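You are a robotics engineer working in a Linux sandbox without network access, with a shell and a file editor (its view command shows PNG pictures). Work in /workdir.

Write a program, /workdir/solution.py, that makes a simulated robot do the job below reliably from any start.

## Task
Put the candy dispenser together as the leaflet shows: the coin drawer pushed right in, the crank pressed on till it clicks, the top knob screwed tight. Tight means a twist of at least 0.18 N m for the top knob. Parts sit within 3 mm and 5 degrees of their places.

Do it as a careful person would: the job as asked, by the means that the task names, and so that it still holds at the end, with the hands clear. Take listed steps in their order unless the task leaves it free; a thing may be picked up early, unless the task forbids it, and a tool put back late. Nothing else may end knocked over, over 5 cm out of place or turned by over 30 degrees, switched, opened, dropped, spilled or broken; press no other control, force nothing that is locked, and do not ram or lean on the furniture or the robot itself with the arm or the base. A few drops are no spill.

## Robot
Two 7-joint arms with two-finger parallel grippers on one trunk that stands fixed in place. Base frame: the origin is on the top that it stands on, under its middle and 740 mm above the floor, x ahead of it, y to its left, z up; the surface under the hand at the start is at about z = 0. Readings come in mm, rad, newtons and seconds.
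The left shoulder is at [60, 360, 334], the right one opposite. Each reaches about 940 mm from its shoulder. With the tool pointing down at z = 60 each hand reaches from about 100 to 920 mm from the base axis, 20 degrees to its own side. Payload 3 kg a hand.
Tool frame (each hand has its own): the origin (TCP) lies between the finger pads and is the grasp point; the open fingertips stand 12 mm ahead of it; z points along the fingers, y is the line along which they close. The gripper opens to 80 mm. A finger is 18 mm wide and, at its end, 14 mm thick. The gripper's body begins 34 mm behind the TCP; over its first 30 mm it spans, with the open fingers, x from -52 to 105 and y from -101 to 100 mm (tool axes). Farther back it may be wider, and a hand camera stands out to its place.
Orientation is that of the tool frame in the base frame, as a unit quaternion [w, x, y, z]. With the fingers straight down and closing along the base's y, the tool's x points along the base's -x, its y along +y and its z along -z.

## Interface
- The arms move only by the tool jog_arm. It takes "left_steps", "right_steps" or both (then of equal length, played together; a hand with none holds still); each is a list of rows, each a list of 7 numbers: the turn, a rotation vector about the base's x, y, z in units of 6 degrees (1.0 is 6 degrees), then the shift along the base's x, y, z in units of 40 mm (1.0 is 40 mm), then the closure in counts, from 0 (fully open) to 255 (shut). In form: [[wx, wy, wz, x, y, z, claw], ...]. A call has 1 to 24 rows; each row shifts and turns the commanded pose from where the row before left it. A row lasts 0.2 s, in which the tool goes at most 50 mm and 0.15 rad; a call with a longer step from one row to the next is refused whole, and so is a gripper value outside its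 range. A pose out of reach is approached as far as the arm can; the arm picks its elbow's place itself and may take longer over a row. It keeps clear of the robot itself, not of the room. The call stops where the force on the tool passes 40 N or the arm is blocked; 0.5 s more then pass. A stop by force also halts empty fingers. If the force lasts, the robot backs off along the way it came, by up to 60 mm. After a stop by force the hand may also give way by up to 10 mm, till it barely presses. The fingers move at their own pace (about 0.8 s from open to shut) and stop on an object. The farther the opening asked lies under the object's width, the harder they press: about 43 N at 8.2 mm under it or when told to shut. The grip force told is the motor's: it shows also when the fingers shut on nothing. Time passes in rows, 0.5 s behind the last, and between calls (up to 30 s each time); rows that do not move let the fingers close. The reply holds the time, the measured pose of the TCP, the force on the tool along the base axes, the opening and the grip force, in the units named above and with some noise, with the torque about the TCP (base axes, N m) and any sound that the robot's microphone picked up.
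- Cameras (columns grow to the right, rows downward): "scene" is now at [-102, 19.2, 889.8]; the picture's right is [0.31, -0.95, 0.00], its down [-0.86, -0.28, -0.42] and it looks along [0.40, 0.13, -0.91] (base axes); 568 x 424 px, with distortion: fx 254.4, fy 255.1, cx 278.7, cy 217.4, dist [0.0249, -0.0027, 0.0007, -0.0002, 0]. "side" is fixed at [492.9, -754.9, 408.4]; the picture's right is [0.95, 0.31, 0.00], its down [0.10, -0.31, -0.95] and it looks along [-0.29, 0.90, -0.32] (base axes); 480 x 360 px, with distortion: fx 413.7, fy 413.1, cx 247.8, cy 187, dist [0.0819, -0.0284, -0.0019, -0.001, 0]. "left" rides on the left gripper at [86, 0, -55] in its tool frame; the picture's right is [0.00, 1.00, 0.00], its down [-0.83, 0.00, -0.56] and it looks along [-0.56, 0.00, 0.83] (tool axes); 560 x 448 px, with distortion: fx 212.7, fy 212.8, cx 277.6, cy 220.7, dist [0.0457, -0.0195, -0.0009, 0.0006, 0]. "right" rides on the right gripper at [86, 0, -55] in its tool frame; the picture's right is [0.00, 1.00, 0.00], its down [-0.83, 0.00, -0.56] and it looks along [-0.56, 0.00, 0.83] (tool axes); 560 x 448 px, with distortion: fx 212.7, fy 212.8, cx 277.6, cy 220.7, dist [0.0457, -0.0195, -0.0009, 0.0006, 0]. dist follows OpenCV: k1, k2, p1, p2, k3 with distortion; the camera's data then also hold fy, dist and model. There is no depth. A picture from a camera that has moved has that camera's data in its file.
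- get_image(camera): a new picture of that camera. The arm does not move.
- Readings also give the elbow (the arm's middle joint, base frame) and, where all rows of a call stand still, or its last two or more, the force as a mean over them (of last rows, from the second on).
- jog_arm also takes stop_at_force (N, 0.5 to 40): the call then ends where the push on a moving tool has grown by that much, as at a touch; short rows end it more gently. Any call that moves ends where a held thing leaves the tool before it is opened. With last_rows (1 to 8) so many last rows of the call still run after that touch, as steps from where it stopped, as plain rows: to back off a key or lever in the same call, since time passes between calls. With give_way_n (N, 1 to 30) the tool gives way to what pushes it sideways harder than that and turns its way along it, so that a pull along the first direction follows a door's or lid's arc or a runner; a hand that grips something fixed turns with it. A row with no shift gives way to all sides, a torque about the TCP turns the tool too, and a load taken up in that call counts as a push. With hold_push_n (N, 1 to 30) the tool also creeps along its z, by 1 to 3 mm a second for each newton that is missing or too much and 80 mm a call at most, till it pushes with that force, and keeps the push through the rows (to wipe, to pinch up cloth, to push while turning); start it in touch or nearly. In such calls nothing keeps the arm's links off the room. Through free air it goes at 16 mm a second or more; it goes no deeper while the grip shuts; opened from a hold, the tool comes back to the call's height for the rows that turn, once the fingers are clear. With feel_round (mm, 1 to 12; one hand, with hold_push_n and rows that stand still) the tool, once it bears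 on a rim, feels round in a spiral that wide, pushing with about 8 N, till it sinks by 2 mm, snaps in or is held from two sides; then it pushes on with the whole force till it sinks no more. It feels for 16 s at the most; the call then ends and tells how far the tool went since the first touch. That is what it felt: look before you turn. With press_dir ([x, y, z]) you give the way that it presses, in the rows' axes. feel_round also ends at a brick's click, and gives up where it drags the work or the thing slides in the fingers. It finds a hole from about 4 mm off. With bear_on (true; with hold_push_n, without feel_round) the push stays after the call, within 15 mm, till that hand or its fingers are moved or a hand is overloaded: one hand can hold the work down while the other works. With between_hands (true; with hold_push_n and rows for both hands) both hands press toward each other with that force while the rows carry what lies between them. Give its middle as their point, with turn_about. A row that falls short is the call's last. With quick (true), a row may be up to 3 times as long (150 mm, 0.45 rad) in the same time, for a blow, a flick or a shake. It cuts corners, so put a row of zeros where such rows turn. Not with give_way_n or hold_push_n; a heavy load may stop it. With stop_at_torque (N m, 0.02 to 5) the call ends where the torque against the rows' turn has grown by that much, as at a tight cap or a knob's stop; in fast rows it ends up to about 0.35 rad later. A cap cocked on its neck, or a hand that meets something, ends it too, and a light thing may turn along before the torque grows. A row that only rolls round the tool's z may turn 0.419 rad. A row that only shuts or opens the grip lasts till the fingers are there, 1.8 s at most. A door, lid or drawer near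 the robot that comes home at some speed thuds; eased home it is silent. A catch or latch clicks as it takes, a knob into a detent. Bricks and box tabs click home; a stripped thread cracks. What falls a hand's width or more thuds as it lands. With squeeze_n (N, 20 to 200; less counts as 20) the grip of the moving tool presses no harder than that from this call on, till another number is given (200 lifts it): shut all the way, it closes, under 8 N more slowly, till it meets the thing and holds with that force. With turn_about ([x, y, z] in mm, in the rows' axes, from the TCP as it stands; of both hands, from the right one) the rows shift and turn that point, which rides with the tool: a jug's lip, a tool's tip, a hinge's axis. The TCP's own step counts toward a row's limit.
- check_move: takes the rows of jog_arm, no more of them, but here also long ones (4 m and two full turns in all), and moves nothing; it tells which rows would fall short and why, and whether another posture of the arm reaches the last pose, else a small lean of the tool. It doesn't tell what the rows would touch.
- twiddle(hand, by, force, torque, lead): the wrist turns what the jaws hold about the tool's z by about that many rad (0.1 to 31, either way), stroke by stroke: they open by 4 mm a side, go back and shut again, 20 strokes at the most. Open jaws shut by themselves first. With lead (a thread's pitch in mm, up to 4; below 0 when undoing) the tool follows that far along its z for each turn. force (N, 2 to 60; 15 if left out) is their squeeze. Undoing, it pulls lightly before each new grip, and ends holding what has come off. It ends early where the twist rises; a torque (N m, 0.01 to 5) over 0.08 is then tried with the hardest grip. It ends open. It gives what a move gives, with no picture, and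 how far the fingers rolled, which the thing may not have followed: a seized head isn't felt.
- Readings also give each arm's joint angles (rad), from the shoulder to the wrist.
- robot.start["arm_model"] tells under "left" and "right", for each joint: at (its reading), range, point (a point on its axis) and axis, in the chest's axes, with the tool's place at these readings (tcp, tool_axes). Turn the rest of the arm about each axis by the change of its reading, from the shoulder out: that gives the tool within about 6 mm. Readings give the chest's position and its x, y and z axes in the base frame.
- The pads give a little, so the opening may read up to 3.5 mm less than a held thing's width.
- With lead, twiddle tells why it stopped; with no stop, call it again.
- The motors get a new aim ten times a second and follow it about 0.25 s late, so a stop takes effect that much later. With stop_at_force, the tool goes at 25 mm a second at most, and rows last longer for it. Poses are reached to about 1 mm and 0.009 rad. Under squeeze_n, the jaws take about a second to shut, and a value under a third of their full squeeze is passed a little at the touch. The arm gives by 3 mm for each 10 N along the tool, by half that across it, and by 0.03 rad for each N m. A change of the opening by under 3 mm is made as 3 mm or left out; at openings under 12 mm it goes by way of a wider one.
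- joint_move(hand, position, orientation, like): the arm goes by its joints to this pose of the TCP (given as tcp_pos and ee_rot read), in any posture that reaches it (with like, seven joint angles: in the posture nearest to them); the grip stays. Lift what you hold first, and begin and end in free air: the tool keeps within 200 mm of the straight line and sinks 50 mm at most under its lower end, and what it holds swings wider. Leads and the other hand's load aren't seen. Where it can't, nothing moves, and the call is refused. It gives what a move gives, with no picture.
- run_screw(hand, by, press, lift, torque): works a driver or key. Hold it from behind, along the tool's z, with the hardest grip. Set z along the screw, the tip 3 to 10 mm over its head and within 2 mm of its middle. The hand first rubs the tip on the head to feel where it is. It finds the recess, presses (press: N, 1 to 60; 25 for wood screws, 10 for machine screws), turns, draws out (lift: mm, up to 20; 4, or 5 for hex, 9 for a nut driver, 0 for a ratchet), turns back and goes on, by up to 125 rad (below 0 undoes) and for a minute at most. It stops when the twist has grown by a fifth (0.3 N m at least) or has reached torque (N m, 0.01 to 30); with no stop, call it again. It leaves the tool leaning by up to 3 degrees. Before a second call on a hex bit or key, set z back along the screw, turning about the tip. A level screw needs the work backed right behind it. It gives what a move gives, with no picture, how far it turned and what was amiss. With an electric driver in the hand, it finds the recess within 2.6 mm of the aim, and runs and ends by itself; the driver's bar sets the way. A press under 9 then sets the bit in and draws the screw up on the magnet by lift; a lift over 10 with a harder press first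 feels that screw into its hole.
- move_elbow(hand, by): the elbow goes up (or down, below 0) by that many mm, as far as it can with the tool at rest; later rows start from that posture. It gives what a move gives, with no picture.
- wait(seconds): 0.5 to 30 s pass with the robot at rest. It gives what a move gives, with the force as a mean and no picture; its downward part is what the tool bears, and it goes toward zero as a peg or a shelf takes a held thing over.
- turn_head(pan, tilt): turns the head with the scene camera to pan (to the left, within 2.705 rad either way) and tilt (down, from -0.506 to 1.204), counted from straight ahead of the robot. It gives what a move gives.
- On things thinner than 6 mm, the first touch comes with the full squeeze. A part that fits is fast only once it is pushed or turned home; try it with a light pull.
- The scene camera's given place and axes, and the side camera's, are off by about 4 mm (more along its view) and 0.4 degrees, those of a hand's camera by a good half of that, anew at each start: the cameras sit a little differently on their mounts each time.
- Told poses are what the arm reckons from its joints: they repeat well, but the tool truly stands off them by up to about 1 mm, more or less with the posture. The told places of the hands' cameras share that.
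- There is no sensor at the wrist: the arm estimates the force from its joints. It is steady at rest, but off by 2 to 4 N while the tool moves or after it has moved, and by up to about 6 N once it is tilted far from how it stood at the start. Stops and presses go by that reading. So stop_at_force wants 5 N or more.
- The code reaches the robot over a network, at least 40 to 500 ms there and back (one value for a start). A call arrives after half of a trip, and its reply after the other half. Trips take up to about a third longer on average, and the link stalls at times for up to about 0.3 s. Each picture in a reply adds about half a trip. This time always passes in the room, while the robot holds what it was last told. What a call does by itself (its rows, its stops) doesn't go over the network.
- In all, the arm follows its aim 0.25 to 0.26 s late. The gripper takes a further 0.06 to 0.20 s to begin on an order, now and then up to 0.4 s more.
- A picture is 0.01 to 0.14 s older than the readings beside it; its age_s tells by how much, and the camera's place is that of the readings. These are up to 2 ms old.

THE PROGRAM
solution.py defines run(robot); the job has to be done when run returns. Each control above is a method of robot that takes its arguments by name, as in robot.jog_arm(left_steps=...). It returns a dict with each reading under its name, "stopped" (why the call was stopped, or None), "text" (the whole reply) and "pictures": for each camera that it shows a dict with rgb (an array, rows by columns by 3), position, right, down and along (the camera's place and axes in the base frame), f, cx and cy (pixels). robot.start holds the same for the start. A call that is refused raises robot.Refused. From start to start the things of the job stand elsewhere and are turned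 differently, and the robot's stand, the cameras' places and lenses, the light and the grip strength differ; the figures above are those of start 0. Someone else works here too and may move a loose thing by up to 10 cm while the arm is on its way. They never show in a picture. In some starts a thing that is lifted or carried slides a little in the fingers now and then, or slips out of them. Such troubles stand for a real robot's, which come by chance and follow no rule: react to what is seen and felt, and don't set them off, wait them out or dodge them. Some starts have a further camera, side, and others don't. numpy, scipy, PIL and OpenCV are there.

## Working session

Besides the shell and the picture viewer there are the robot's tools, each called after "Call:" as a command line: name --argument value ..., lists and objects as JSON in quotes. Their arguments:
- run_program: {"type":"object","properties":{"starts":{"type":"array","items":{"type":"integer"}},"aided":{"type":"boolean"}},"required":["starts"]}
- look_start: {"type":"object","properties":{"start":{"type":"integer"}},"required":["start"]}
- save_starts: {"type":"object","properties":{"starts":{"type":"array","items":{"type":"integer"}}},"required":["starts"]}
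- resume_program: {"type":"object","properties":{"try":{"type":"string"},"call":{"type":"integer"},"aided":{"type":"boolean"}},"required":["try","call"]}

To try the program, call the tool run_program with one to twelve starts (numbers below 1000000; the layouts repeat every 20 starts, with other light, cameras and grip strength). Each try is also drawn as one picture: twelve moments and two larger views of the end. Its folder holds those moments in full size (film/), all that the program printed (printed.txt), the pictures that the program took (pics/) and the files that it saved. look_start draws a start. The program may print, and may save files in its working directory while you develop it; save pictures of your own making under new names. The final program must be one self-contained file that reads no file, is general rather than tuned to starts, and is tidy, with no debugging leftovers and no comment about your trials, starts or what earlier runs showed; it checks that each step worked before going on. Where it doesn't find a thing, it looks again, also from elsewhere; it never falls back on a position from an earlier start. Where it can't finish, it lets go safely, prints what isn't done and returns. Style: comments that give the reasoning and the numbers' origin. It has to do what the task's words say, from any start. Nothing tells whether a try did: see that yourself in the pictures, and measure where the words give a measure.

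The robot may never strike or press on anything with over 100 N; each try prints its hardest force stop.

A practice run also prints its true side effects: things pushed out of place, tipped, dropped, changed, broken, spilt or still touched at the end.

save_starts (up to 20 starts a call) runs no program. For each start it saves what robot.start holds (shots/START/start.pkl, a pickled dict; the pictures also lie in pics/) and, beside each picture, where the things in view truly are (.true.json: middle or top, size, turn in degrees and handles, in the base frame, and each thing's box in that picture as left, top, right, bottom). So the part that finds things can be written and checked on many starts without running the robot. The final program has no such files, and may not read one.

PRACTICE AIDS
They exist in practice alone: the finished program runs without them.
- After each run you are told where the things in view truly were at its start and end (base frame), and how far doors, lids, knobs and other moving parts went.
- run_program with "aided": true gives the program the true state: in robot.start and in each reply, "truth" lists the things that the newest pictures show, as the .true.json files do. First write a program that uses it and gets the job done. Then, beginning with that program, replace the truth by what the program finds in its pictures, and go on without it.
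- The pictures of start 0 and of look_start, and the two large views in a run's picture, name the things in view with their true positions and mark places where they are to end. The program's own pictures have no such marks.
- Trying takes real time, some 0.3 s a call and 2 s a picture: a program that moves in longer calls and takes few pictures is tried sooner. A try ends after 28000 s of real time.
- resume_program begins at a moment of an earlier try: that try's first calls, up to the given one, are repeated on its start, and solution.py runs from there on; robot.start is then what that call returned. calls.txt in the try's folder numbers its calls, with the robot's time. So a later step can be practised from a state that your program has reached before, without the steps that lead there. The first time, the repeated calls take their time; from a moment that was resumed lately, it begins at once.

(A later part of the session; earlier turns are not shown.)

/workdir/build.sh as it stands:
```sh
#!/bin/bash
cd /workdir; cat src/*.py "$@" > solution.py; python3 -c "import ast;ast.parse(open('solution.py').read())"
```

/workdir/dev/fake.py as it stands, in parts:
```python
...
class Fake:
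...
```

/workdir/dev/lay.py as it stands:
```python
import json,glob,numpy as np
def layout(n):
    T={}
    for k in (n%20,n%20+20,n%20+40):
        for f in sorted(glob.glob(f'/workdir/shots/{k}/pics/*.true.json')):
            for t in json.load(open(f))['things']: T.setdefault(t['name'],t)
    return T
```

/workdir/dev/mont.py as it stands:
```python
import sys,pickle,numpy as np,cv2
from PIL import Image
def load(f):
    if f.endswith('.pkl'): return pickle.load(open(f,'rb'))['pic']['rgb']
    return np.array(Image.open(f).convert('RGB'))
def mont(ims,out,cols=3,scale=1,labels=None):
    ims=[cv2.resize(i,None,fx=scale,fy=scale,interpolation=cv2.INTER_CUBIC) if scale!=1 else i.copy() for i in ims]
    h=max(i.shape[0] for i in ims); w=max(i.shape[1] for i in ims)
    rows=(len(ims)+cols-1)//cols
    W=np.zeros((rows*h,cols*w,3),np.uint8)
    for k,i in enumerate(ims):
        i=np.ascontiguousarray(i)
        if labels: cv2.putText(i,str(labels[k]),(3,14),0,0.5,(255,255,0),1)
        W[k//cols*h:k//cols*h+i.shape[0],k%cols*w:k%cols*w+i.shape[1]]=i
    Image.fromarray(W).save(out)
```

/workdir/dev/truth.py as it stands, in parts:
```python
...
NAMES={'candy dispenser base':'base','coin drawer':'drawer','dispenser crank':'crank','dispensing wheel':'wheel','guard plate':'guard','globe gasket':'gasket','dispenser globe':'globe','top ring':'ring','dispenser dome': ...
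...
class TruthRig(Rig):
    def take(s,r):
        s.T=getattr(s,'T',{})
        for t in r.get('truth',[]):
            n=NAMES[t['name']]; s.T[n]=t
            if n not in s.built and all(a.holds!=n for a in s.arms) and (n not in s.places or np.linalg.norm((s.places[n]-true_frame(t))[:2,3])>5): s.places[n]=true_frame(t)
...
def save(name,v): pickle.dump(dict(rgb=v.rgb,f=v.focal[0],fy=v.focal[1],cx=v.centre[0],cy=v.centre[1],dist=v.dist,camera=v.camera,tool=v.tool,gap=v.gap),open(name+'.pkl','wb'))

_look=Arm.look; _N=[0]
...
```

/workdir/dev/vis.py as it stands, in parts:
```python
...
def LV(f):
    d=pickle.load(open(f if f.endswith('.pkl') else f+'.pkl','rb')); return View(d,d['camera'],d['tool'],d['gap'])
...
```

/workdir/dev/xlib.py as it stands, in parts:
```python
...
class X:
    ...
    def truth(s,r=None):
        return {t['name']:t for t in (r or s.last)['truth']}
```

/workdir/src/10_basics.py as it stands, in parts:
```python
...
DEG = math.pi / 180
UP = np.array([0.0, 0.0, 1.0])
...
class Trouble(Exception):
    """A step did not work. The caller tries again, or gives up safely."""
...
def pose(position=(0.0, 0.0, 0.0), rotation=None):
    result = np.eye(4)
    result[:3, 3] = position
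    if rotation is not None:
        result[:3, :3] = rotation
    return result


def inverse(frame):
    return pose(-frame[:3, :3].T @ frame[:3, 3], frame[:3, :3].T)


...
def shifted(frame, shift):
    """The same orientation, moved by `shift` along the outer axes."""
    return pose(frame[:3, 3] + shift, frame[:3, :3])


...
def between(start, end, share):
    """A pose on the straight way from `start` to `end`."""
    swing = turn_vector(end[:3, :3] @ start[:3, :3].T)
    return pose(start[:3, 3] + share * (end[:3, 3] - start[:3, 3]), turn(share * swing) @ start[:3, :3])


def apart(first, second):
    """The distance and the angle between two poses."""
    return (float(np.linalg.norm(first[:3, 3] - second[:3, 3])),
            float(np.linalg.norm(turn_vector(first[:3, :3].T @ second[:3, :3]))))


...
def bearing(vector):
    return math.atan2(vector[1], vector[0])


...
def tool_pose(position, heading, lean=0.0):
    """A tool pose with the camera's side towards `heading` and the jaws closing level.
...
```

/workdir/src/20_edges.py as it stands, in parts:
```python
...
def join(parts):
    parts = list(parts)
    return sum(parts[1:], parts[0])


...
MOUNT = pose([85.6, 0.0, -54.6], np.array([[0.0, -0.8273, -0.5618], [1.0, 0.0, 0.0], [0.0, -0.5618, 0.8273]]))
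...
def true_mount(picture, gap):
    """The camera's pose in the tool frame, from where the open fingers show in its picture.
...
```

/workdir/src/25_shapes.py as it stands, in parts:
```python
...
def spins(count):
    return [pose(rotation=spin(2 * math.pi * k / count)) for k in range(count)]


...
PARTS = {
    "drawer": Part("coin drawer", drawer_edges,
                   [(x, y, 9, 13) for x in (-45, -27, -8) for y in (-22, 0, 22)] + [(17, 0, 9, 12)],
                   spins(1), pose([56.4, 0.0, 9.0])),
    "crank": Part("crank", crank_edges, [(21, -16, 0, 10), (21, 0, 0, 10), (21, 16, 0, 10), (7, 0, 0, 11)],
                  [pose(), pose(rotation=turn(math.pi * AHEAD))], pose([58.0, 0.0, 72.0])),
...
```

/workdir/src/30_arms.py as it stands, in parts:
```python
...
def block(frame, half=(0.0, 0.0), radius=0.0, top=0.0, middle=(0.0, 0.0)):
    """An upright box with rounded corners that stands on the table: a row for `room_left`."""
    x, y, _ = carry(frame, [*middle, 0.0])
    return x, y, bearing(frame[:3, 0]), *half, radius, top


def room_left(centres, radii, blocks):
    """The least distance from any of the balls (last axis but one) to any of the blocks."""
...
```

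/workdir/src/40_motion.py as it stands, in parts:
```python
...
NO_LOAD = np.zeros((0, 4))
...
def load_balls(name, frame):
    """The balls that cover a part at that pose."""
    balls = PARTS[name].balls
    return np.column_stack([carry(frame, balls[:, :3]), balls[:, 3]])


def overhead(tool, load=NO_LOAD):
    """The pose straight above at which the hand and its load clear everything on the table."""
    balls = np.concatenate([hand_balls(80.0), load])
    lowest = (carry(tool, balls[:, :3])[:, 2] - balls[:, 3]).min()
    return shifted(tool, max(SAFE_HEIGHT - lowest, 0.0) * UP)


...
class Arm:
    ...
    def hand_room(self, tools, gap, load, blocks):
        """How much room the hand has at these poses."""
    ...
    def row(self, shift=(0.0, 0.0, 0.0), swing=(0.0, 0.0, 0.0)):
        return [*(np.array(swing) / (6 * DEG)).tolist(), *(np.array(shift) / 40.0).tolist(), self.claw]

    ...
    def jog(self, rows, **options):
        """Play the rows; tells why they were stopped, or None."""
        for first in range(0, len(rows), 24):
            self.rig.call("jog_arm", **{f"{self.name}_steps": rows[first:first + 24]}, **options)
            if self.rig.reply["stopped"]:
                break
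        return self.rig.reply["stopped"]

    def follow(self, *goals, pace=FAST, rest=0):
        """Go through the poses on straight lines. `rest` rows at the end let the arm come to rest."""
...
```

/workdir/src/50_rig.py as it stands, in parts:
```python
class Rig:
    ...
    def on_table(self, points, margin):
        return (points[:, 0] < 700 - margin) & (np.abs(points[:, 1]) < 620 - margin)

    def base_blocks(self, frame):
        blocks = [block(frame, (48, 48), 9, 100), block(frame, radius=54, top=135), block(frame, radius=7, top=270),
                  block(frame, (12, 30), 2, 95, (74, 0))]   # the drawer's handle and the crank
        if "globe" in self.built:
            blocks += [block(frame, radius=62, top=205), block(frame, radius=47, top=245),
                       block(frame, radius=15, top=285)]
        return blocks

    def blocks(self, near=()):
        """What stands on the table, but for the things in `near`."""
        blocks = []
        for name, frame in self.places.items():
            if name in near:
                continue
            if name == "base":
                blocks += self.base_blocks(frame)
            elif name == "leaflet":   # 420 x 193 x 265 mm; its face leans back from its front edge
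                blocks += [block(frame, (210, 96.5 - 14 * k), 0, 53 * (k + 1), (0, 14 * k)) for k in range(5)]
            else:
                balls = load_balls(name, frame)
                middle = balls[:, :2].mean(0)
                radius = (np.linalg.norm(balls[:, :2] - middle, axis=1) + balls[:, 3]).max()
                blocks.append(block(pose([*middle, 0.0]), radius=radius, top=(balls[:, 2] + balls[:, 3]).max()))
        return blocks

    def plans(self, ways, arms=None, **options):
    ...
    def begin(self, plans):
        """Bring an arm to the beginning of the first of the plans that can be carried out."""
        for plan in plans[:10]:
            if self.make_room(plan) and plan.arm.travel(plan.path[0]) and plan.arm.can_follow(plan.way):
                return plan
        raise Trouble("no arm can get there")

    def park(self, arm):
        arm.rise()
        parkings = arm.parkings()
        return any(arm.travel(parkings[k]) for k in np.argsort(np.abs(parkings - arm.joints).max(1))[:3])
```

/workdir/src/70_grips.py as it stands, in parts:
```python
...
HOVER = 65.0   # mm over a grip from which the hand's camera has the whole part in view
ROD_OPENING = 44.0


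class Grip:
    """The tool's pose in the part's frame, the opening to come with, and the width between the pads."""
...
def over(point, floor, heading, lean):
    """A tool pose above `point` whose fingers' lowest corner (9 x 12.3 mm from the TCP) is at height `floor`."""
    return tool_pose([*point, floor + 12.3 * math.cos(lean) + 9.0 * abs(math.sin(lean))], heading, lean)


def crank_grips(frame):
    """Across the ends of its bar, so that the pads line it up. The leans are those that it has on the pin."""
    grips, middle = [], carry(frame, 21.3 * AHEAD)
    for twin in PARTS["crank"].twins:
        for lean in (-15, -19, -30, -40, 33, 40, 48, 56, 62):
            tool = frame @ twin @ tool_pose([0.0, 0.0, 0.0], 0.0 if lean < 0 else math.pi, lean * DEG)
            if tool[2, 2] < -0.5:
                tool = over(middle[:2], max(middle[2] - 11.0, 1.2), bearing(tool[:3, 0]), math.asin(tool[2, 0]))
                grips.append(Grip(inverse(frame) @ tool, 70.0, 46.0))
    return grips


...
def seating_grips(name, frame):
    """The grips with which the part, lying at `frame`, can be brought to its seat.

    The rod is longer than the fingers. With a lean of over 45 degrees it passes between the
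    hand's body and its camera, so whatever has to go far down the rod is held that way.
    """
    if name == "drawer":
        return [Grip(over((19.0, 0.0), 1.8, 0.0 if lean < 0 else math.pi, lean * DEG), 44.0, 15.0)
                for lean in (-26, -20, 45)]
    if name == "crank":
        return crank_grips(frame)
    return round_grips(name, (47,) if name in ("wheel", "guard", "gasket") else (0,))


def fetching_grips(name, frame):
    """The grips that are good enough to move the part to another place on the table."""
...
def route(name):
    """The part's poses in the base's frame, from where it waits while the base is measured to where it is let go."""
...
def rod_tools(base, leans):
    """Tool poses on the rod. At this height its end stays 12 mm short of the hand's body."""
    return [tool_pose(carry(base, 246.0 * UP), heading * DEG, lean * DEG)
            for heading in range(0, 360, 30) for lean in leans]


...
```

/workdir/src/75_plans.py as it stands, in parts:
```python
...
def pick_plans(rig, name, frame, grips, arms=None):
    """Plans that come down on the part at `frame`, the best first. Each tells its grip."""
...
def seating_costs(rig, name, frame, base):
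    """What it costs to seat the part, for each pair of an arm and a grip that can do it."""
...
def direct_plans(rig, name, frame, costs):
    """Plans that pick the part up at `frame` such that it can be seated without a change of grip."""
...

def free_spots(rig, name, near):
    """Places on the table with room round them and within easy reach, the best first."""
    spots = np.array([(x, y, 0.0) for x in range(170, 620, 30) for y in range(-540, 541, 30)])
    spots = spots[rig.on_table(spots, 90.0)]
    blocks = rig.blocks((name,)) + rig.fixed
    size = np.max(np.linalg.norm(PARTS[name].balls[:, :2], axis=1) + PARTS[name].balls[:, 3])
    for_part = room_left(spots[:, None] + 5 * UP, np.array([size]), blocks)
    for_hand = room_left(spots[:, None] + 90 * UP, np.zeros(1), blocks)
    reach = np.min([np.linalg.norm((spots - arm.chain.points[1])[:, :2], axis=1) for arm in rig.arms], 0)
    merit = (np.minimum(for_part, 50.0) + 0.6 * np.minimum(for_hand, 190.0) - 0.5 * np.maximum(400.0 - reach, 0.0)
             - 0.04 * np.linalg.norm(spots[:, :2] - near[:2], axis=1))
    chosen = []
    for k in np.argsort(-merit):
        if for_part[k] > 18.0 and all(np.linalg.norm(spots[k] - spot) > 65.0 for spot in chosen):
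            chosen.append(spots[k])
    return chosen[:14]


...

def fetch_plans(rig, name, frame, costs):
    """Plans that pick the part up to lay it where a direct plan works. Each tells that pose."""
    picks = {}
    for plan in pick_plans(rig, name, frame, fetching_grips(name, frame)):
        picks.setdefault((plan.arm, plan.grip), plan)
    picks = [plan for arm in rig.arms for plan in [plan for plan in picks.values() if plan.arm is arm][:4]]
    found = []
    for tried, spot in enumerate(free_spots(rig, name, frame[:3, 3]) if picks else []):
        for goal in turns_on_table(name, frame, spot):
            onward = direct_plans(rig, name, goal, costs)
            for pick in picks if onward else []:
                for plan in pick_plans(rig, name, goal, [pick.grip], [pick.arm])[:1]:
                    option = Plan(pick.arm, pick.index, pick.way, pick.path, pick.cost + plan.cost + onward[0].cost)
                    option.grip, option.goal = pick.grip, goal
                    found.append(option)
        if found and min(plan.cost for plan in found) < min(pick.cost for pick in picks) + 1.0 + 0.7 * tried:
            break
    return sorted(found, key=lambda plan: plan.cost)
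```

```bash
cd /workdir
python3 - <<'E'
def sub(f,a,b,c=1):
    s=open(f).read(); assert a in s,(f,a); open(f,'w').write(s.replace(a,b,c))
sub('src/70_grips.py','''        for lean in (-15, -19, -30, -40, 33, 40, 48, 56, 62):
            tool = frame @ twin @ tool_pose([0.0, 0.0, 0.0], 0.0 if lean < 0 else math.pi, lean * DEG)''','''        for lean in (28, 35, 41, 52, 62):
            tool = frame @ twin @ tool_pose([0.0, 0.0, 0.0], math.pi, lean * DEG)''')
sub('src/70_grips.py','''        return [Grip(over((19.0, 0.0), 1.8, 0.0 if lean < 0 else math.pi, lean * DEG), 44.0, 15.0)
                for lean in (-26, -20, 45)]''','''        return [Grip(over((19.0, 0.0), 1.8, math.pi, 45 * DEG), 44.0, 15.0)]''')
E
cat > src/77_station.py <<'E'


# ---------------------------------------------------------------------------
# Where the base is worked on
# ---------------------------------------------------------------------------

BASE_RADIUS = 82.0   # to its corners, and to the pin


def station_cost(rig, base):
    """How awkward the work is with the base at that pose; infinite if some of it cannot be done."""
    present, cost = rig.places["base"], 0.0
    rig.places["base"] = base
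    try:
        # The gasket goes deepest down the rod and the globe is the bulkiest: where they can be seated, all can.
        for name in ("drawer", "crank", "gasket", "globe"):
            if name not in rig.built and cost < math.inf:
                cost += min(seating_costs(rig, name, rig.places[name], base).values(), default=math.inf)
        for name, frame in rig.places.items():
            if name in PARTS and apart(frame, base)[0] < 260.0 and cost < math.inf:
                cost += 0.3 * min((plan.cost for plan in pick_plans(rig, name, frame, fetching_grips(name, frame))),
                                  default=math.inf)
    finally:
        rig.places["base"] = present
    return cost


def carry_heights(rig, spots):
    """How high the base must be lifted on the straight way to each spot; infinite if something tall is there."""
    start = rig.places["base"][:3, 3]
    ways = start + np.linspace(0.0, 1.0, 16)[:, None] * (spots[:, None] - start)
    heights = np.full(len(spots), math.inf)
    for height in (45.0, 6.0):
        blocks = [(*row[:-1], 1e3) for row in rig.blocks(("base",)) + rig.fixed if row[-1] > height - 12.0]
        room = room_left(ways[:, :, None], np.array([BASE_RADIUS]), blocks)
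        # It may stand close to something where it is, so long as it moves away from that.
        heights[(room >= np.minimum(room[:, :1] - 1.0, 10.0)).all(1)] = height
    return heights


def stations(rig):
    """Poses for the base that leave room for a hand before its front, with a rough cost, the best first."""
    present = rig.places["base"]
    spots = np.array([present[:3, 3]] + [(x, y, 0.0) for x in range(210, 600, 25) for y in range(-500, 501, 25)])
    blocks = rig.blocks(("base",))
    room = room_left(spots[:, None] + 5 * UP, np.array([BASE_RADIUS]), blocks + rig.fixed)
    heights = carry_heights(rig, spots)
    costs = (np.linalg.norm(spots - present[:3, 3], axis=1) / 200.0 + np.where(heights > 10.0, 2.0, 0.0)
             + 2.0 * np.maximum(1 - room / 70.0, 0.0) ** 2)
    usable = (room > 10.0) & (heights < math.inf) & rig.on_table(spots, 130.0)
    frames = np.array([shifted(twin, spot) for spot in spots[usable] for twin in spins(24)])
    costs, heights = np.repeat(costs[usable], 24), np.repeat(heights[usable], 24)

    held = inverse(seating_grips("drawer", None)[0].tool)
    tools = frames @ route("drawer")[1] @ inverse(held)
    options = dict(gap=32.0, load=load_balls("drawer", held), blocks=rig.blocks(("base", "drawer")))
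    roomy = np.flatnonzero((rig.arms[0].hand_room(tools, **options) >= 3.0) & rig.on_table(tools[:, :3, 3], 20.0))
    roomy = roomy[np.argsort(costs[roomy])]
    found = {}
    for first in range(0, len(roomy), 300):
        batch = roomy[first:first + 300]
        if len(found) > 40 and costs[batch[0]] + 1.0 > sorted(found.values())[10]:
            break
        for plan in rig.plans([[tool] for tool in tools[batch]], **options):
            found.setdefault(batch[plan.index], costs[batch[plan.index]] + 2.0 * plan.cost)
    return [(frames[k], heights[k], costs[k]) for k in sorted(found, key=found.get)]


def carrying_plans(rig, goal, height):
    """Plans that take the base by its rod and set it down at `goal`."""
    present = rig.places["base"]
    ways = []
    for tool in rod_tools(present, (0,)):
        end = goal @ inverse(present) @ tool
        ways.append([overhead(tool), tool, shifted(tool, height * UP), shifted(end, height * UP), end, overhead(end)])
    plans = rig.plans(ways, gap=ROD_OPENING, load=NO_LOAD, blocks=rig.blocks(("base",)))
    for plan in plans:
        plan.goal = goal
    return plans


def station_plans(rig):
    """Plans that carry the base to the best place for the work; none if it is well enough where it stands."""
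    least, best = station_cost(rig, rig.places["base"]) - 3.0, []   # staying is worth that much
    tried = []
    for goal, height, cost in stations(rig) if least > 3.0 else []:
        if any(np.all(np.less(apart(goal, other), (40.0, 0.3))) for other in tried):
            continue
        tried.append(goal)
        plans = carrying_plans(rig, goal, height)
        cost += plans[0].cost + station_cost(rig, goal) if plans else math.inf
        print("   ", goal[:2, 3], round(bearing(goal[:3, 0]) / DEG), height, round(cost, 1))  #DBG
        if cost < least:
            least, best = cost, plans
        if least < 4.0 + 0.5 * len(tried):
            break
    if least == math.inf:
        raise Trouble("there is no place for the base at which the hands can work")
    return best
E
cat > dev/t3.py <<'E'
exec(open('/workdir/dev/vis.py').read())
import time
exec(open('/workdir/dev/fake.py').read()); exec(open('/workdir/dev/truth.py').read())
for n in [int(a) for a in sys.argv[1:]] or range(20):
    g=TruthRig(Fake(n)); g.take(g.robot.start); out=[]; t0=time.time()
    b=g.places['base']
    try: P=station_plans(g)
    except Trouble as e: print(n,e); continue
    if P: g.places['base']=P[0].goal
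    base=g.places['base']; t1=time.time()-t0
    for name,part in PARTS.items():
        F=g.places[name]; C=seating_costs(g,name,F,base)
        if not C: res='NOSEAT'+('' if pick_plans(g,name,F,fetching_grips(name,F)) else '+NOPICK')
        else:
            D=direct_plans(g,name,F,C)
            if D: res='%s%.1f'%(D[0].arm.name[0].upper(),D[0].cost)
            else:
                D=fetch_plans(g,name,F,C)
                res='f%s%.1f'%(D[0].arm.name[0].upper(),D[0].cost) if D else 'FAIL'+('' if pick_plans(g,name,F,fetching_grips(name,F)) else '+NOPICK')
        del g.places[name]
        out.append(name[:3]+' '+res); g.built.append(name)
    print('L',n,b[:2,3].round(),round(bearing(b[:3,0])/DEG),'->',base[:2,3].round(),round(bearing(base[:3,0])/DEG),round(P[0].way[2][2,3]-246) if P else 0,'|'.join(out),round(t1),round(time.time()-t0),flush=True)
E
(OMP_NUM_THREADS=1 timeout 560 python3 dev/t3.py 0 1 2 3 4 5 6 7 8 9 > /tmp/o1 2>&1 & OMP_NUM_THREADS=1 timeout 560 python3 dev/t3.py 10 11 12 13 14 15 16 17 18 19 > /tmp/o2 2>&1; wait); cat /tmp/o1 /tmp/o2
```

```text
    [385.  25.] 135 6.0 2.1
L 0 [405.   9.] -169 -> [385.  25.] 135 6 dra R3.7|cra FAIL|whe L1.0|gua L0.3|gas R0.7|glo L0.7|rin R1.1|dom L0.7|kno L0.7 15 32
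    [410. 400.] 45 6.0 3.2
L 1 [401. 371.] -171 -> [410. 400.] 45 6 dra L1.2|cra fL4.6|whe R0.4|gua L0.3|gas L0.2|glo L0.6|rin L0.3|dom L0.9|kno L0.5 21 40
    [335. 200.] -165 6.0 inf
    [335. 150.] 180 6.0 3.2
L 2 [220. 141.] -66 -> [335. 150.] 180 6 dra fL5.6|cra fR1.6|whe L2.1|gua L0.3|gas L0.2|glo L0.6|rin R0.2|dom L0.5|kno R1.2 30 67
    [235. 150.] -75 6.0 6.6
    [260. 200.] -90 6.0 7.8
    [200.5 177.6] -75 6.0 8.1
    [260. 450.] 60 45.0 inf
    [260. 450.] 90 45.0 inf
    [285. 200.] -165 6.0 inf
L 3 [200. 178.] -60 -> [235. 150.] -75 6 dra L3.0|cra R6.8|whe L2.1|gua fL0.6|gas L1.1|glo R0.2|rin R0.8|dom L3.3|kno L1.7 40 54
    [ 158.32 -146.51] -15 6.0 1.7
L 4 [ 158. -147.] -56 -> [ 158. -147.] -15 6 dra R0.5|cra fR5.3|whe R0.3|gua R0.3|gas L0.3|glo L0.1|rin R4.4|dom L0.1|kno fR2.0 19 42
L 5 [303.  31.] -114 -> [303.  31.] -114 0 dra fR3.6|cra fL1.8|whe R0.2|gua L0.6|gas L0.2|glo R0.1|rin L0.7|dom L1.0|kno fL0.4 18 48
L 6 [330.   1.] -89 -> [330.   1.] -89 0 dra L3.5|cra fL3.3|whe L0.8|gua R0.2|gas L0.2|glo R0.1|rin L1.0|dom L1.5|kno L2.2 19 59
    [ 385. -150.] 30 6.0 inf
    [ 335. -150.] 135 6.0 inf
    [ 385. -150.] 150 6.0 inf
    [210. -25.] -45 6.0 4.9
L 7 [ 310. -168.] -14 -> [210. -25.] -45 6 dra R2.9|cra fR4.9|whe fL1.1|gua R0.2|gas L0.4|glo L0.1|rin L0.6|dom L0.1|kno L0.1 15 38
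    [335. 300.] -105 6.0 inf
    [335. 150.] 105 6.0 inf
    [310. 250.] -120 6.0 7.3
    [260. 125.] 90 6.0 inf
    [360. 225.] -135 6.0 5.4
L 8 [291. 150.] -180 -> [360. 225.] -135 6 dra fL5.2|cra fL4.4|whe R1.6|gua L0.2|gas L0.2|glo L1.5|rin L0.6|dom L3.5|kno R0.1 53 96
    [210. 125.] -90 6.0 5.0
    [260. 125.] -105 6.0 4.2
L 10 [152.  73.] 159 -> [260. 125.] -105 6 dra L1.4|cra fL3.5|whe L2.0|gua R0.4|gas R0.1|glo R0.2|rin R0.1|dom L1.2|kno L1.0 29 46
    [235. 225.] -60 6.0 inf
    [210. 200.] -30 6.0 inf
    [285. 250.] -75 6.0 2.7
L 11 [209. 224.] -92 -> [285. 250.] -75 6 dra fL0.8|cra fL3.4|whe R0.3|gua L0.2|gas R0.2|glo R0.8|rin R0.1|dom fL2.9|kno L2.3 25 64
    [335.  75.] 105 6.0 inf
    [285. 225.] -75 6.0 7.4
    [385.  50.] 135 6.0 4.1
L 12 [291.  50.] -180 -> [385.  50.] 135 6 dra fL5.7|cra fR2.3|whe R0.3|gua L0.4|gas R0.5|glo L0.1|rin L0.4|dom L0.9|kno L0.1 31 51
    [210.   0.] 75 6.0 inf
    [235.  25.] -105 6.0 inf
    [260.   0.] 90 6.0 inf
    [210. -25.] -135 6.0 inf
    [260. -25.] -135 6.0 inf
    [210. -75.] -150 6.0 inf
    [260. 150.] -105 45.0 inf
    [ 260. -450.] -75 45.0 inf
    [ 260. -450.] -105 45.0 inf
    [235. 475.] 15 45.0 inf
    [235. 475.] 45 45.0 inf
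    [335. 475.] 0 45.0 inf
    [335. 475.] 30 45.0 inf
    [335. 475.] 60 45.0 inf
    [335. 475.] 120 45.0 12.5
    [235. 475.] 120 45.0 inf
    [ 310. -400.] -105 45.0 inf
    [285. 475.] 15 45.0 inf
L 13 [196. -52.] -148 -> [335. 475.] 120 45 dra fR2.3|cra fL3.6|whe R0.5|gua L0.2|gas L1.1|glo L1.6|rin fR1.2|dom L3.2|kno L1.2 25 67
    [210. 150.] -60 6.0 inf
    [560. 150.] 60 45.0 4.6
L 14 [230. 160.] -110 -> [560. 150.] 60 45 dra L2.0|cra fL1.9|whe R0.7|gua L0.4|gas R0.2|glo L0.8|rin R0.3|dom L1.6|kno L1.7 22 45
    [ 210. -150.] 90 6.0 6.7
    [ 254.   -163.84] 105 6.0 inf
    [ 210. -100.] 90 6.0 inf
    [ 310. -475.] 0 45.0 inf
    [ 310. -475.] -30 45.0 inf
    [ 310. -475.] -60 45.0 inf
L 15 [ 254. -164.] -177 -> [ 210. -150.] 90 6 dra fL4.9|cra fL4.9|whe R0.3|gua R1.3|gas R0.2|glo L0.1|rin L0.2|dom L1.3|kno L2.2 26 59
    [410.12  66.78] 30 6.0 1.1
L 16 [410.  67.] -112 -> [410.  67.] 30 6 dra L0.8|cra fL1.1|whe L0.6|gua L0.3|gas R0.2|glo R0.1|rin L0.2|dom L1.4|kno L0.2 24 40
    [417.1   91.78] 15 6.0 inf
    [460. 100.] 15 6.0 2.1
L 17 [417.  92.] -15 -> [460. 100.] 15 6 dra fL3.3|cra fL3.6|whe L0.6|gua L0.4|gas L0.2|glo L0.3|rin L0.1|dom fL0.4|kno L0.1 22 67
    [360.  25.] 45 6.0 0.9
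L 18 [370.   9.] 71 -> [360.  25.] 45 6 dra L2.1|cra L3.4|whe R0.8|gua L0.3|gas R0.2|glo R0.2|rin L0.2|dom L3.0|kno L0.6 19 31
    [182.41 137.65] -30 6.0 6.0
    [235. 125.] -45 6.0 inf
    [ 235. -225.] -45 45.0 inf
    [ 260. -275.] -60 45.0 inf
    [ 285. -325.] -45 45.0 inf
L 19 [182. 138.] -118 -> [182. 138.] -30 6 dra fL5.8|cra fR6.8|whe fR1.6|gua L0.3|gas R0.1|glo R0.1|rin R0.3|dom fL2.4|kno L2.7 29 76
```

```bash
cd /workdir && python3 - <<'E'
def sub(f,a,b,c=1):
    s=open(f).read(); assert a in s,(f,a); open(f,'w').write(s.replace(a,b,c))
sub('src/70_grips.py','for lean in (28, 35, 41, 52, 62):','for lean in (33, 41, 60):')
sub('src/70_grips.py','            if tool[2, 2] < -0.5:\n','            if tool[2, 2] < 0.0 and LEANS[0] < math.asin(tool[2, 0]) < LEANS[1]:\n')
sub('src/70_grips.py','ROD_OPENING = 44.0\n','ROD_OPENING = 44.0\nLEANS = (-33 * DEG, 53 * DEG)   # beyond these, the camera or the hand\'s back meets the table\n')
sub('src/50_rig.py','''    def blocks(self, near=()):
        """What stands on the table, but for the things in `near`."""
        blocks = []
        for name, frame in self.places.items():
            if name in near:
                continue
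            if name == "base":
                blocks += self.base_blocks(frame)
            elif name == "leaflet":   # 420 x 193 x 265 mm; its face leans back from its front edge
                blocks += [block(frame, (210, 96.5 - 14 * k), 0, 53 * (k + 1), (0, 14 * k)) for k in range(5)]
            else:
                balls = load_balls(name, frame)
                middle = balls[:, :2].mean(0)
                radius = (np.linalg.norm(balls[:, :2] - middle, axis=1) + balls[:, 3]).max()
                blocks.append(block(pose([*middle, 0.0]), radius=radius, top=(balls[:, 2] + balls[:, 3]).max()))
        return blocks
''','''    def blocks_of(self, name):
        frame = self.places[name]
        if name == "base":
            return self.base_blocks(frame)
        if name == "leaflet":   # 420 x 193 x 265 mm; its face leans back from its front edge
            return [block(frame, (210, 96.5 - 14 * k), 0, 53 * (k + 1), (0, 14 * k)) for k in range(5)]
        balls = load_balls(name, frame)
        middle = (balls[:, :2].min(0) + balls[:, :2].max(0)) / 2
        radius = (np.linalg.norm(balls[:, :2] - middle, axis=1) + balls[:, 3]).max()
        return [block(pose([*middle, 0.0]), radius=radius, top=(balls[:, 2] + balls[:, 3]).max())]

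    def blocks(self, near=()):
        """What stands on the table, but for the things in `near`."""
        return [row for name in self.places if name not in near for row in self.blocks_of(name)]
''')
sub('src/75_plans.py','def free_spots(rig, name, near):\n    """Places on the table with room round them and within easy reach, the best first."""','def free_spots(rig, name, near, reserved):\n    """Places on the table with room round them and within easy reach, the best first."""')
sub('src/75_plans.py','blocks = rig.blocks((name,)) + rig.fixed\n','blocks = rig.blocks((name,)) + rig.fixed + list(reserved)\n')
sub('src/75_plans.py','def fetch_plans(rig, name, frame, costs):','def fetch_plans(rig, name, frame, costs, reserved=()):')
sub('src/75_plans.py','free_spots(rig, name, frame[:3, 3]) if','free_spots(rig, name, frame[:3, 3], reserved) if')
E
cat > src/77_station.py <<'E'


# ---------------------------------------------------------------------------
# Where the base is worked on
# ---------------------------------------------------------------------------

BASE_RADIUS = 80.0   # to its corners
BASE_LIFT = 6.0      # it is carried so low that a slip does no harm


class Station:
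    """A pose for the base, and the parts that must be moved out of the way first."""

    def __init__(self, frame, hindering, cost):
        self.frame, self.hindering, self.cost = frame, hindering, cost

    def reserved(self, rig):
        """The room that the base needs on its way there, and the hand before its front."""
        way = [between(rig.places["base"], self.frame, share) for share in np.linspace(0.0, 1.0, 8)]
        return ([block(frame, radius=BASE_RADIUS + 10.0, top=30.0) for frame in way] + rig.base_blocks(self.frame)
                + [block(self.frame, (90, 110), 0, 30.0, (150, 0))])


def picking_cost(rig, name):
    frame = rig.places[name]
    return min((plan.cost for plan in pick_plans(rig, name, frame, fetching_grips(name, frame))), default=math.inf)


def working_cost(rig, base, hindering=()):
    """How awkward the work is with the base at that pose; infinite if some of it cannot be done."""
    present, cost = rig.places, 0.0
    rig.places = {name: frame for name, frame in present.items() if name not in hindering} | {"base": base}
    try:
        # The gasket goes deepest down the rod and the globe is the bulkiest: where they can be seated, all can.
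        for name in ("drawer", "crank", "gasket", "globe"):
            if name in present and cost < math.inf:
                cost += min(seating_costs(rig, name, present[name], base).values(), default=math.inf)
        for name, frame in rig.places.items():
            if name in PARTS and apart(frame, base)[0] < 230.0 and cost < math.inf:
                cost += 0.3 * picking_cost(rig, name)
    finally:
        rig.places = present
    return cost


def stations(rig):
    """Stations at which a hand can get before the base's front, the most promising first."""
    present = rig.places["base"][:3, 3]
    spots = np.array([present] + [(x, y, 0.0) for x in range(210, 600, 25) for y in range(-500, 501, 25)])
    spots = spots[rig.on_table(spots, 130.0) & (np.linalg.norm(spots - present, axis=1) < 420.0)]
    ways = present + np.linspace(0.0, 1.0, 16)[:, None] * (spots[:, None] - present)
    frames = np.array([[shifted(twin, spot) for twin in spins(24)] for spot in spots])
    held = inverse(seating_grips("drawer", None)[0].tool)
    tools, load = frames @ route("drawer")[1] @ inverse(held), load_balls("drawer", held)

    def in_the_way(blocks, of_hand=True):
        room = room_left(ways[:, :, None], np.array([BASE_RADIUS]), blocks)
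        # The base may stand close to a thing where it is, so long as it moves away from it.
        blocked = (room < np.minimum(room[:, :1] - 1.0, 10.0)).any(1) | (room[:, -1] < 15.0)
        return blocked[:, None] | (of_hand & (rig.arms[0].hand_room(tools, 32.0, load, blocks) < 8.0))

    fixed = rig.blocks(("base", *PARTS))
    costs = np.where(in_the_way(fixed + rig.fixed) | ~rig.on_table(tools[..., :3, 3], 20.0), math.inf,
                     np.linalg.norm(spots - present, axis=1)[:, None] / 200.0)
    hinders = {name: in_the_way(rig.blocks_of(name), name != "drawer") for name in rig.places if name in PARTS}
    for name, hindered in hinders.items():
        costs[hindered] += 2.0 + 0.3 * picking_cost(rig, name)
    order = [k for k in zip(*np.unravel_index(np.argsort(costs, None), costs.shape)) if costs[k] < math.inf]
    found = {}
    for first in range(0, len(order), 300):
        batch = order[first:first + 300]
        if len(found) > 60 and costs[batch[0]] > sorted(found.values())[30]:
            break
        for plan in rig.plans([[tools[k]] for k in batch], gap=32.0, load=load, blocks=fixed):
            found.setdefault(batch[plan.index], costs[batch[plan.index]] + 3.0 * plan.cost)
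    return [Station(frames[k], [name for name in hinders if hinders[name][k]], costs[k])
            for k in sorted(found, key=found.get)]


def carrying_plans(rig, goal):
    """Plans that take the base by its rod and set it down at `goal`."""
    present, ways = rig.places["base"], []
    for tool in rod_tools(present, (0,)):
        end = goal @ inverse(present) @ tool
        ways.append([overhead(tool), tool, shifted(tool, BASE_LIFT * UP), shifted(end, BASE_LIFT * UP), end, overhead(end)])
    return rig.plans(ways, gap=ROD_OPENING, load=NO_LOAD, blocks=rig.blocks(("base",)))


def best_station(rig, content):
    """The best station; None if the work costs less than `content` where the base is, or nothing is better."""
    least, best, tried = working_cost(rig, rig.places["base"]), None, []
    print("    here", round(least, 1))  #DBG
    for station in stations(rig) if least > content else []:
        if any(np.all(np.less(apart(station.frame, other), (40.0, 0.3))) for other in tried):
            continue
        tried.append(station.frame)
        plans = carrying_plans(rig, station.frame)
        cost = station.cost + plans[0].cost + working_cost(rig, station.frame, station.hindering) if plans else math.inf
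        print("   ", station.frame[:2, 3], round(bearing(station.frame[:3, 0]) / DEG), station.hindering, round(station.cost, 1), round(cost, 1))  #DBG
        if cost + 1.0 < least:
            least, best = cost + 1.0, station
        if least < 5.0 + 0.6 * len(tried):
            break
    if least == math.inf:
        raise Trouble("there is no place for the base at which the hands can work")
    return best
E
cat > dev/t3.py <<'E'
exec(open('/workdir/dev/vis.py').read())
import time
exec(open('/workdir/dev/fake.py').read()); exec(open('/workdir/dev/truth.py').read())
for n in [int(a) for a in sys.argv[1:]] or range(20):
    g=TruthRig(Fake(n)); g.take(g.robot.start); out=[]; t0=time.time()
    b=g.places['base']
    try: S=best_station(g,5.0)
    except Trouble as e: print(n,e); continue
    t1=time.time()-t0
    if S:
        for name in S.hindering:
            F=g.places[name]; D=clearing_plans(g,name,S) if 'clearing_plans' in globals() else fetch_plans(g,name,F,seating_costs(g,name,F,S.frame),S.reserved(g))
            out.append('clear %s %s'%(name,'%s%.1f'%(D[0].goal[:2,3].round(),D[0].cost) if D else 'FAIL'))
            if D: g.places[name]=D[0].goal
        g.places['base']=S.frame
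    base=g.places['base']
    for name,part in PARTS.items():
        F=g.places[name]; C=seating_costs(g,name,F,base)
        if not C: res='NOSEAT'+('' if pick_plans(g,name,F,fetching_grips(name,F)) else '+NOPICK')
        else:
            D=direct_plans(g,name,F,C)
            if D: res='%s%.1f'%(D[0].arm.name[0].upper(),D[0].cost)
            else:
                D=fetch_plans(g,name,F,C)
                res='f%s%.1f'%(D[0].arm.name[0].upper(),D[0].cost) if D else 'FAIL'+('' if pick_plans(g,name,F,fetching_grips(name,F)) else '+NOPICK')
        del g.places[name]
        out.append(name[:3]+' '+res); g.built.append(name)
    print('L',n,b[:2,3].round(),round(bearing(b[:3,0])/DEG),'->',base[:2,3].round(),round(bearing(base[:3,0])/DEG),'|'.join(out),round(t1),round(time.time()-t0),flush=True)
E
(OMP_NUM_THREADS=1 python3 dev/t3.py 0 1 2 3 4 5 6 7 8 9 > /tmp/o1 2>&1 & OMP_NUM_THREADS=1 python3 dev/t3.py 10 11 12 13 14 15 16 17 18 19 > /tmp/o2 2>&1 &) ; sleep 570; cat /tmp/o1 /tmp/o2
```

```text
    here inf
Traceback (most recent call last):
  File "/workdir/dev/t3.py", line 7, in <module>
    try: S=best_station(g,5.0)
           ~~~~~~~~~~~~^^^^^^^
  File "/workdir/src/77_station.py", line 93, in best_station
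    for station in stations(rig) if least > content else []:
                   ~~~~~~~~^^^^^
  File "/workdir/src/77_station.py", line 63, in stations
    costs = np.where(in_the_way(fixed + rig.fixed) | ~rig.on_table(tools[..., :3, 3], 20.0), math.inf,
                     ~~~~~~~~~~~~~~~~~~~~~~~~~~~~~~^~~~~~~~~~~~~~~~~~~~~~~~~~~~~~~~~~~~~~~~
ValueError: operands could not be broadcast together with shapes (489,24) (489,3) 
    here inf
Traceback (most recent call last):
  File "/workdir/dev/t3.py", line 7, in <module>
    try: S=best_station(g,5.0)
           ~~~~~~~~~~~~^^^^^^^
  File "/workdir/src/77_station.py", line 93, in best_station
    for station in stations(rig) if least > content else []:
                   ~~~~~~~~^^^^^
  File "/workdir/src/77_station.py", line 63, in stations
    costs = np.where(in_the_way(fixed + rig.fixed) | ~rig.on_table(tools[..., :3, 3], 20.0), math.inf,
                     ~~~~~~~~~~~~~~~~~~~~~~~~~~~~~~^~~~~~~~~~~~~~~~~~~~~~~~~~~~~~~~~~~~~~~~
ValueError: operands could not be broadcast together with shapes (385,24) (385,3) 
```

```bash
cd /workdir && sed -i 's/return (points\[:, 0\] < 700 - margin) \& (np.abs(points\[:, 1\]) < 620 - margin)/return (points[..., 0] < 700 - margin) \& (np.abs(points[..., 1]) < 620 - margin)/' src/50_rig.py && cp -r src /tmp/src_t3 && sed 's#/workdir/src#/tmp/src_t3#' dev/vis.py > /tmp/vis_t3.py && sed 's#/workdir/dev/vis.py#/tmp/vis_t3.py#' dev/t3.py > /tmp/t3.py
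(OMP_NUM_THREADS=1 nohup python3 /tmp/t3.py > /tmp/o1 2>&1 &)
cat > dev/e13.py <<'E'
import json
def view_from(rig,x,y,arms=None):
    ways=[]
    for h in (180,150,210,120,240):
        t=tool_pose([0,0,0],h*DEG,34*DEG); ways.append([shifted(t,np.array([x,y,445.])-(t@MOUNT)[:3,3])])
    P=rig.plans(ways,arms,gap=80,load=NO_LOAD,blocks=[])
    for p in P: p.cost+=0.3*((p.index+1)//2)
    p=rig.begin(sorted(P,key=lambda p:p.cost)); p.arm.jog([p.arm.row()]*2); return p.arm
def run(robot):
    g=TruthRig(robot); g.take(robot.start); T=dict(g.T); g.places={}; g.take=lambda r:T.update({NAMES[t['name']]:t for t in r.get('truth',[])})
    for a in g.arms: f=true_mount(robot.start['pictures'][a.name],80); a.mount=f.frame; print('mount',f.support,f.frame[:3,3])
    for a in g.arms: a.follow(shifted(a.tool,[0,0,100]))
    for i,(k,x,y) in enumerate(((1,380,-470),(0,380,470),(0,380,150),(1,380,-150))):
        if i in (2,3): g.park(g.arms[1-k])
        a=view_from(g,x,y,[g.arms[k]]); v=_look(a); save(f's{i}',v)
        f=true_mount(dict(rgb=v.rgb,f=v.focal[0],fy=v.focal[1],cx=v.centre[0],cy=v.centre[1],dist=v.dist),80); print(a.name,'mount',f.support,f.frame[:3,3],bearing(a.tool[:3,0])/DEG)
        pickle.dump(dict(balls=[b.balls() for b in g.arms],hand=a.name,T=dict(T)),open(f'b{i}.pkl','wb'))
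    pickle.dump(T,open('T.pkl','wb')); print(len(T),g.reply['clock'])
E
./build.sh dev/truth.py dev/e13.py; sleep 45; cat /tmp/o1
```

```text
(no output)
```

Call:
run_program --starts '[100,101,102,103]' --aided true

```text
start 100: the program ran to its end; ended at 30 s after 22 calls; force stops 0; side effects: none; picture: runs/024_start100/film.png
truly, at the start (base frame, mm): candy dispenser base middle [402.0, 7.0, 134.0], turned -79.0 degrees; dispensing wheel middle [105.0, 510.0, 11.0], turned 14.0 degrees; guard plate middle [224.0, -260.0, 9.0], turned -94.0 degrees; globe gasket middle [135.0, 20.0, 5.0], turned -177.0 degrees; dispenser globe middle [439.0, 306.0, 53.0], turned 180.0 degrees; top ring middle [371.0, -134.0, 6.0], turned -91.0 degrees; dispenser dome middle [386.0, 570.0, 14.0], turned 58.0 degrees; coin drawer middle [301.0, 313.0, 11.0], turned -11.0 degrees; dispenser crank middle [285.0, -103.0, 14.0], turned -115.0 degrees; top knob middle [69.0, -169.0, 13.0], turned 148.0 degrees; leaflet middle [593.0, -85.0, 133.0], turned -91.0 degrees
truly, at the end (base frame, mm): candy dispenser base middle [402.0, 7.0, 134.0], turned -79.0 degrees; dispensing wheel middle [105.0, 510.0, 11.0], turned 14.0 degrees; guard plate middle [224.0, -260.0, 9.0], turned -94.0 degrees; globe gasket middle [135.0, 20.0, 5.0], turned -177.0 degrees; dispenser globe middle [439.0, 306.0, 53.0], turned 180.0 degrees; top ring middle [371.0, -134.0, 6.0], turned -91.0 degrees; dispenser dome middle [386.0, 570.0, 14.0], turned 58.0 degrees; coin drawer middle [301.0, 313.0, 11.0], turned -11.0 degrees; dispenser crank middle [285.0, -103.0, 14.0], turned -115.0 degrees; top knob middle [69.0, -169.0, 13.0], turned 148.0 degrees; leaflet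 middle [593.0, -85.0, 133.0], turned -91.0 degrees
mount 0.9948979591836735 [ 86.81  -0.73 -55.79]
mount 0.8495189902081809 [ 87.97  -1.13 -58.23]
right mount 0.8577178855140375 [ 88.07  -1.15 -58.07] 179.82742287276116
left mount 0.9836681945565048 [ 86.86  -0.79 -55.69] 179.95962131058198
left mount 0.718492555652896 [ 86.81  -0.84 -55.79] 179.82716257701293
right mount 0.9519646917391613 [ 88.02  -1.17 -58.15] 179.82768238567215
11 29.0

start 101: the program ran to its end; ended at 24 s after 22 calls; force stops 0; side effects: none; picture: runs/024_start101/film.png
truly, at the start (base frame, mm): candy dispenser base middle [398.0, 371.0, 134.0], turned -81.0 degrees; dispensing wheel middle [254.0, 275.0, 11.0], turned -144.0 degrees; guard plate middle [75.0, -183.0, 9.0], turned -11.0 degrees; globe gasket middle [139.0, 104.0, 5.0], turned -41.0 degrees; dispenser globe middle [491.0, 203.0, 53.0], turned -100.0 degrees; top ring middle [260.0, -47.0, 6.0], turned 128.0 degrees; dispenser dome middle [367.0, 620.0, 14.0], turned -140.0 degrees; coin drawer middle [129.0, 558.0, 11.0], turned 108.0 degrees; dispenser crank middle [308.0, -328.0, 9.0], turned 31.0 degrees; top knob middle [416.0, -130.0, 13.0], turned -111.0 degrees; leaflet middle [594.0, -120.0, 133.0], turned -90.0 degrees
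truly, at the end (base frame, mm): candy dispenser base middle [398.0, 371.0, 134.0], turned -81.0 degrees; dispensing wheel middle [254.0, 275.0, 11.0], turned -144.0 degrees; guard plate middle [75.0, -183.0, 9.0], turned -11.0 degrees; globe gasket middle [139.0, 104.0, 5.0], turned -41.0 degrees; dispenser globe middle [491.0, 203.0, 53.0], turned -100.0 degrees; top ring middle [260.0, -47.0, 6.0], turned 128.0 degrees; dispenser dome middle [367.0, 620.0, 14.0], turned -140.0 degrees; coin drawer middle [129.0, 558.0, 11.0], turned 108.0 degrees; dispenser crank middle [308.0, -328.0, 9.0], turned 31.0 degrees; top knob middle [416.0, -130.0, 13.0], turned -111.0 degrees; leaflet middle [594.0, -120.0, 133.0], turned -90.0 degrees
mount 0.9789743160813614 [ 84.92  -0.99 -53.08]
mount 0.9877386337198207 [ 85.68   2.36 -52.68]
right mount 0.8070371516212896 [ 85.86   2.42 -52.55] 179.82768238567215
left mount 0.9680432145253065 [ 84.93  -0.96 -53.07] -179.73630536353735
left mount 0.9003202628898048 [ 84.87  -1.   -53.11] -179.9082534338792
right mount 0.9328877767701111 [ 85.78   2.36 -52.6 ] -179.78704535759903
11 24.1

start 102: the program ran to its end; ended at 29 s after 22 calls; force stops 0; side effects: none; picture: runs/024_start102/film.png
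truly, at the start (base frame, mm): candy dispenser base middle [221.0, 138.0, 134.0], turned 24.0 degrees; dispensing wheel middle [211.0, 299.0, 11.0], turned 98.0 degrees; guard plate middle [63.0, -184.0, 9.0], turned -179.0 degrees; globe gasket middle [184.0, -17.0, 5.0], turned 113.0 degrees; dispenser globe middle [479.0, 302.0, 53.0], turned -159.0 degrees; top ring middle [393.0, 1.0, 6.0], turned -62.0 degrees; dispenser dome middle [453.0, 538.0, 14.0], turned -121.0 degrees; coin drawer middle [237.0, 600.0, 11.0], turned 103.0 degrees; dispenser crank middle [345.0, -187.0, 9.0], turned 75.0 degrees; top knob middle [293.0, 9.0, 13.0], turned -34.0 degrees; leaflet middle [592.0, -123.0, 133.0], turned -89.0 degrees
truly, at the end (base frame, mm): candy dispenser base middle [221.0, 138.0, 134.0], turned 24.0 degrees; dispensing wheel middle [211.0, 299.0, 11.0], turned 98.0 degrees; guard plate middle [63.0, -184.0, 9.0], turned -179.0 degrees; globe gasket middle [184.0, -17.0, 5.0], turned 113.0 degrees; dispenser globe middle [479.0, 302.0, 53.0], turned -159.0 degrees; top ring middle [393.0, 1.0, 6.0], turned -62.0 degrees; dispenser dome middle [453.0, 538.0, 14.0], turned -121.0 degrees; coin drawer middle [237.0, 600.0, 11.0], turned 103.0 degrees; dispenser crank middle [345.0, -187.0, 9.0], turned 75.0 degrees; top knob middle [293.0, 9.0, 13.0], turned -34.0 degrees; leaflet middle [592.0, -123.0, 133.0], turned -89.0 degrees
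mount 0.9641293440101862 [ 83.81   2.56 -52.04]
mount 1.0 [ 86.31   1.86 -54.81]
right mount 0.778100127992793 [ 86.29   1.84 -54.82] -179.95945440437475
left mount 0.9841131859192871 [ 83.89   2.6  -51.94] 179.90810628647117
left mount 0.880867591107403 [ 83.87   2.59 -51.92] -179.9082534338792
right mount 0.9389048802397285 [ 86.29   1.86 -54.85] -179.86770777944218
11 28.2

start 103: the program ran to its end; ended at 28 s after 22 calls; force stops 0; side effects: none; picture: runs/024_start103/film.png
truly, at the start (base frame, mm): candy dispenser base middle [202.0, 175.0, 134.0], turned 30.0 degrees; dispensing wheel middle [200.0, 322.0, 11.0], turned 5.0 degrees; guard plate middle [371.0, 90.0, 9.0], turned -128.0 degrees; globe gasket middle [147.0, 20.0, 5.0], turned -13.0 degrees; dispenser globe middle [463.0, 273.0, 53.0], turned -91.0 degrees; top ring middle [337.0, -142.0, 6.0], turned 37.0 degrees; dispenser dome middle [406.0, 436.0, 14.0], turned 154.0 degrees; coin drawer middle [164.0, 571.0, 11.0], turned 47.0 degrees; dispenser crank middle [75.0, -180.0, 9.0], turned 104.0 degrees; top knob middle [190.0, -196.0, 13.0], turned -113.0 degrees; leaflet middle [548.0, -196.0, 133.0], turned -91.0 degrees
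truly, at the end (base frame, mm): candy dispenser base middle [202.0, 175.0, 134.0], turned 30.0 degrees; dispensing wheel middle [200.0, 322.0, 11.0], turned 5.0 degrees; guard plate middle [371.0, 90.0, 9.0], turned -128.0 degrees; globe gasket middle [147.0, 20.0, 5.0], turned -13.0 degrees; dispenser globe middle [463.0, 273.0, 53.0], turned -91.0 degrees; top ring middle [337.0, -142.0, 6.0], turned 37.0 degrees; dispenser dome middle [406.0, 436.0, 14.0], turned 154.0 degrees; coin drawer middle [164.0, 571.0, 11.0], turned 47.0 degrees; dispenser crank middle [75.0, -180.0, 9.0], turned 104.0 degrees; top knob middle [190.0, -196.0, 13.0], turned -113.0 degrees; leaflet middle [548.0, -196.0, 133.0], turned -91.0 degrees
mount 0.9739638638631044 [ 84.55  -0.06 -50.42]
mount 0.9380319025914147 [ 87.31  -0.72 -55.44]
right mount 0.8488261249057169 [ 87.51  -0.74 -55.25] -179.91924295363285
left mount 0.9866247616791523 [ 84.58  -0.05 -50.41] -179.86796768554026
left mount 0.9229892966170389 [ 84.49  -0.1  -50.48] -179.77598126674474
right mount 0.9952675094422069 [ 87.37  -0.69 -55.35] 179.9082534338792
11 27.7
```

```bash
cd /workdir && cat > /tmp/a.py <<'E'
exec(open('/workdir/dev/vis.py').read())
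r=sys.argv[1]
ims=[LV(f'/workdir/runs/{r}/s{i}').rgb for i in (1,2,3,0)]
cv2.imwrite('/workdir/pics/m.png',np.vstack([np.hstack(ims[:2]),np.hstack(ims[2:])])[...,::-1])
E
python3 /tmp/a.py 024_start100; cat /tmp/o1
```

```text
    here inf
    [385.  25.] 135 [] 0.1 3.0
L 0 [405.   9.] -169 -> [385.  25.] 135 dra R3.7|cra fR4.5|whe L1.0|gua L0.3|gas R0.7|glo L0.7|rin R1.1|dom L0.7|kno L0.7 52 93
```

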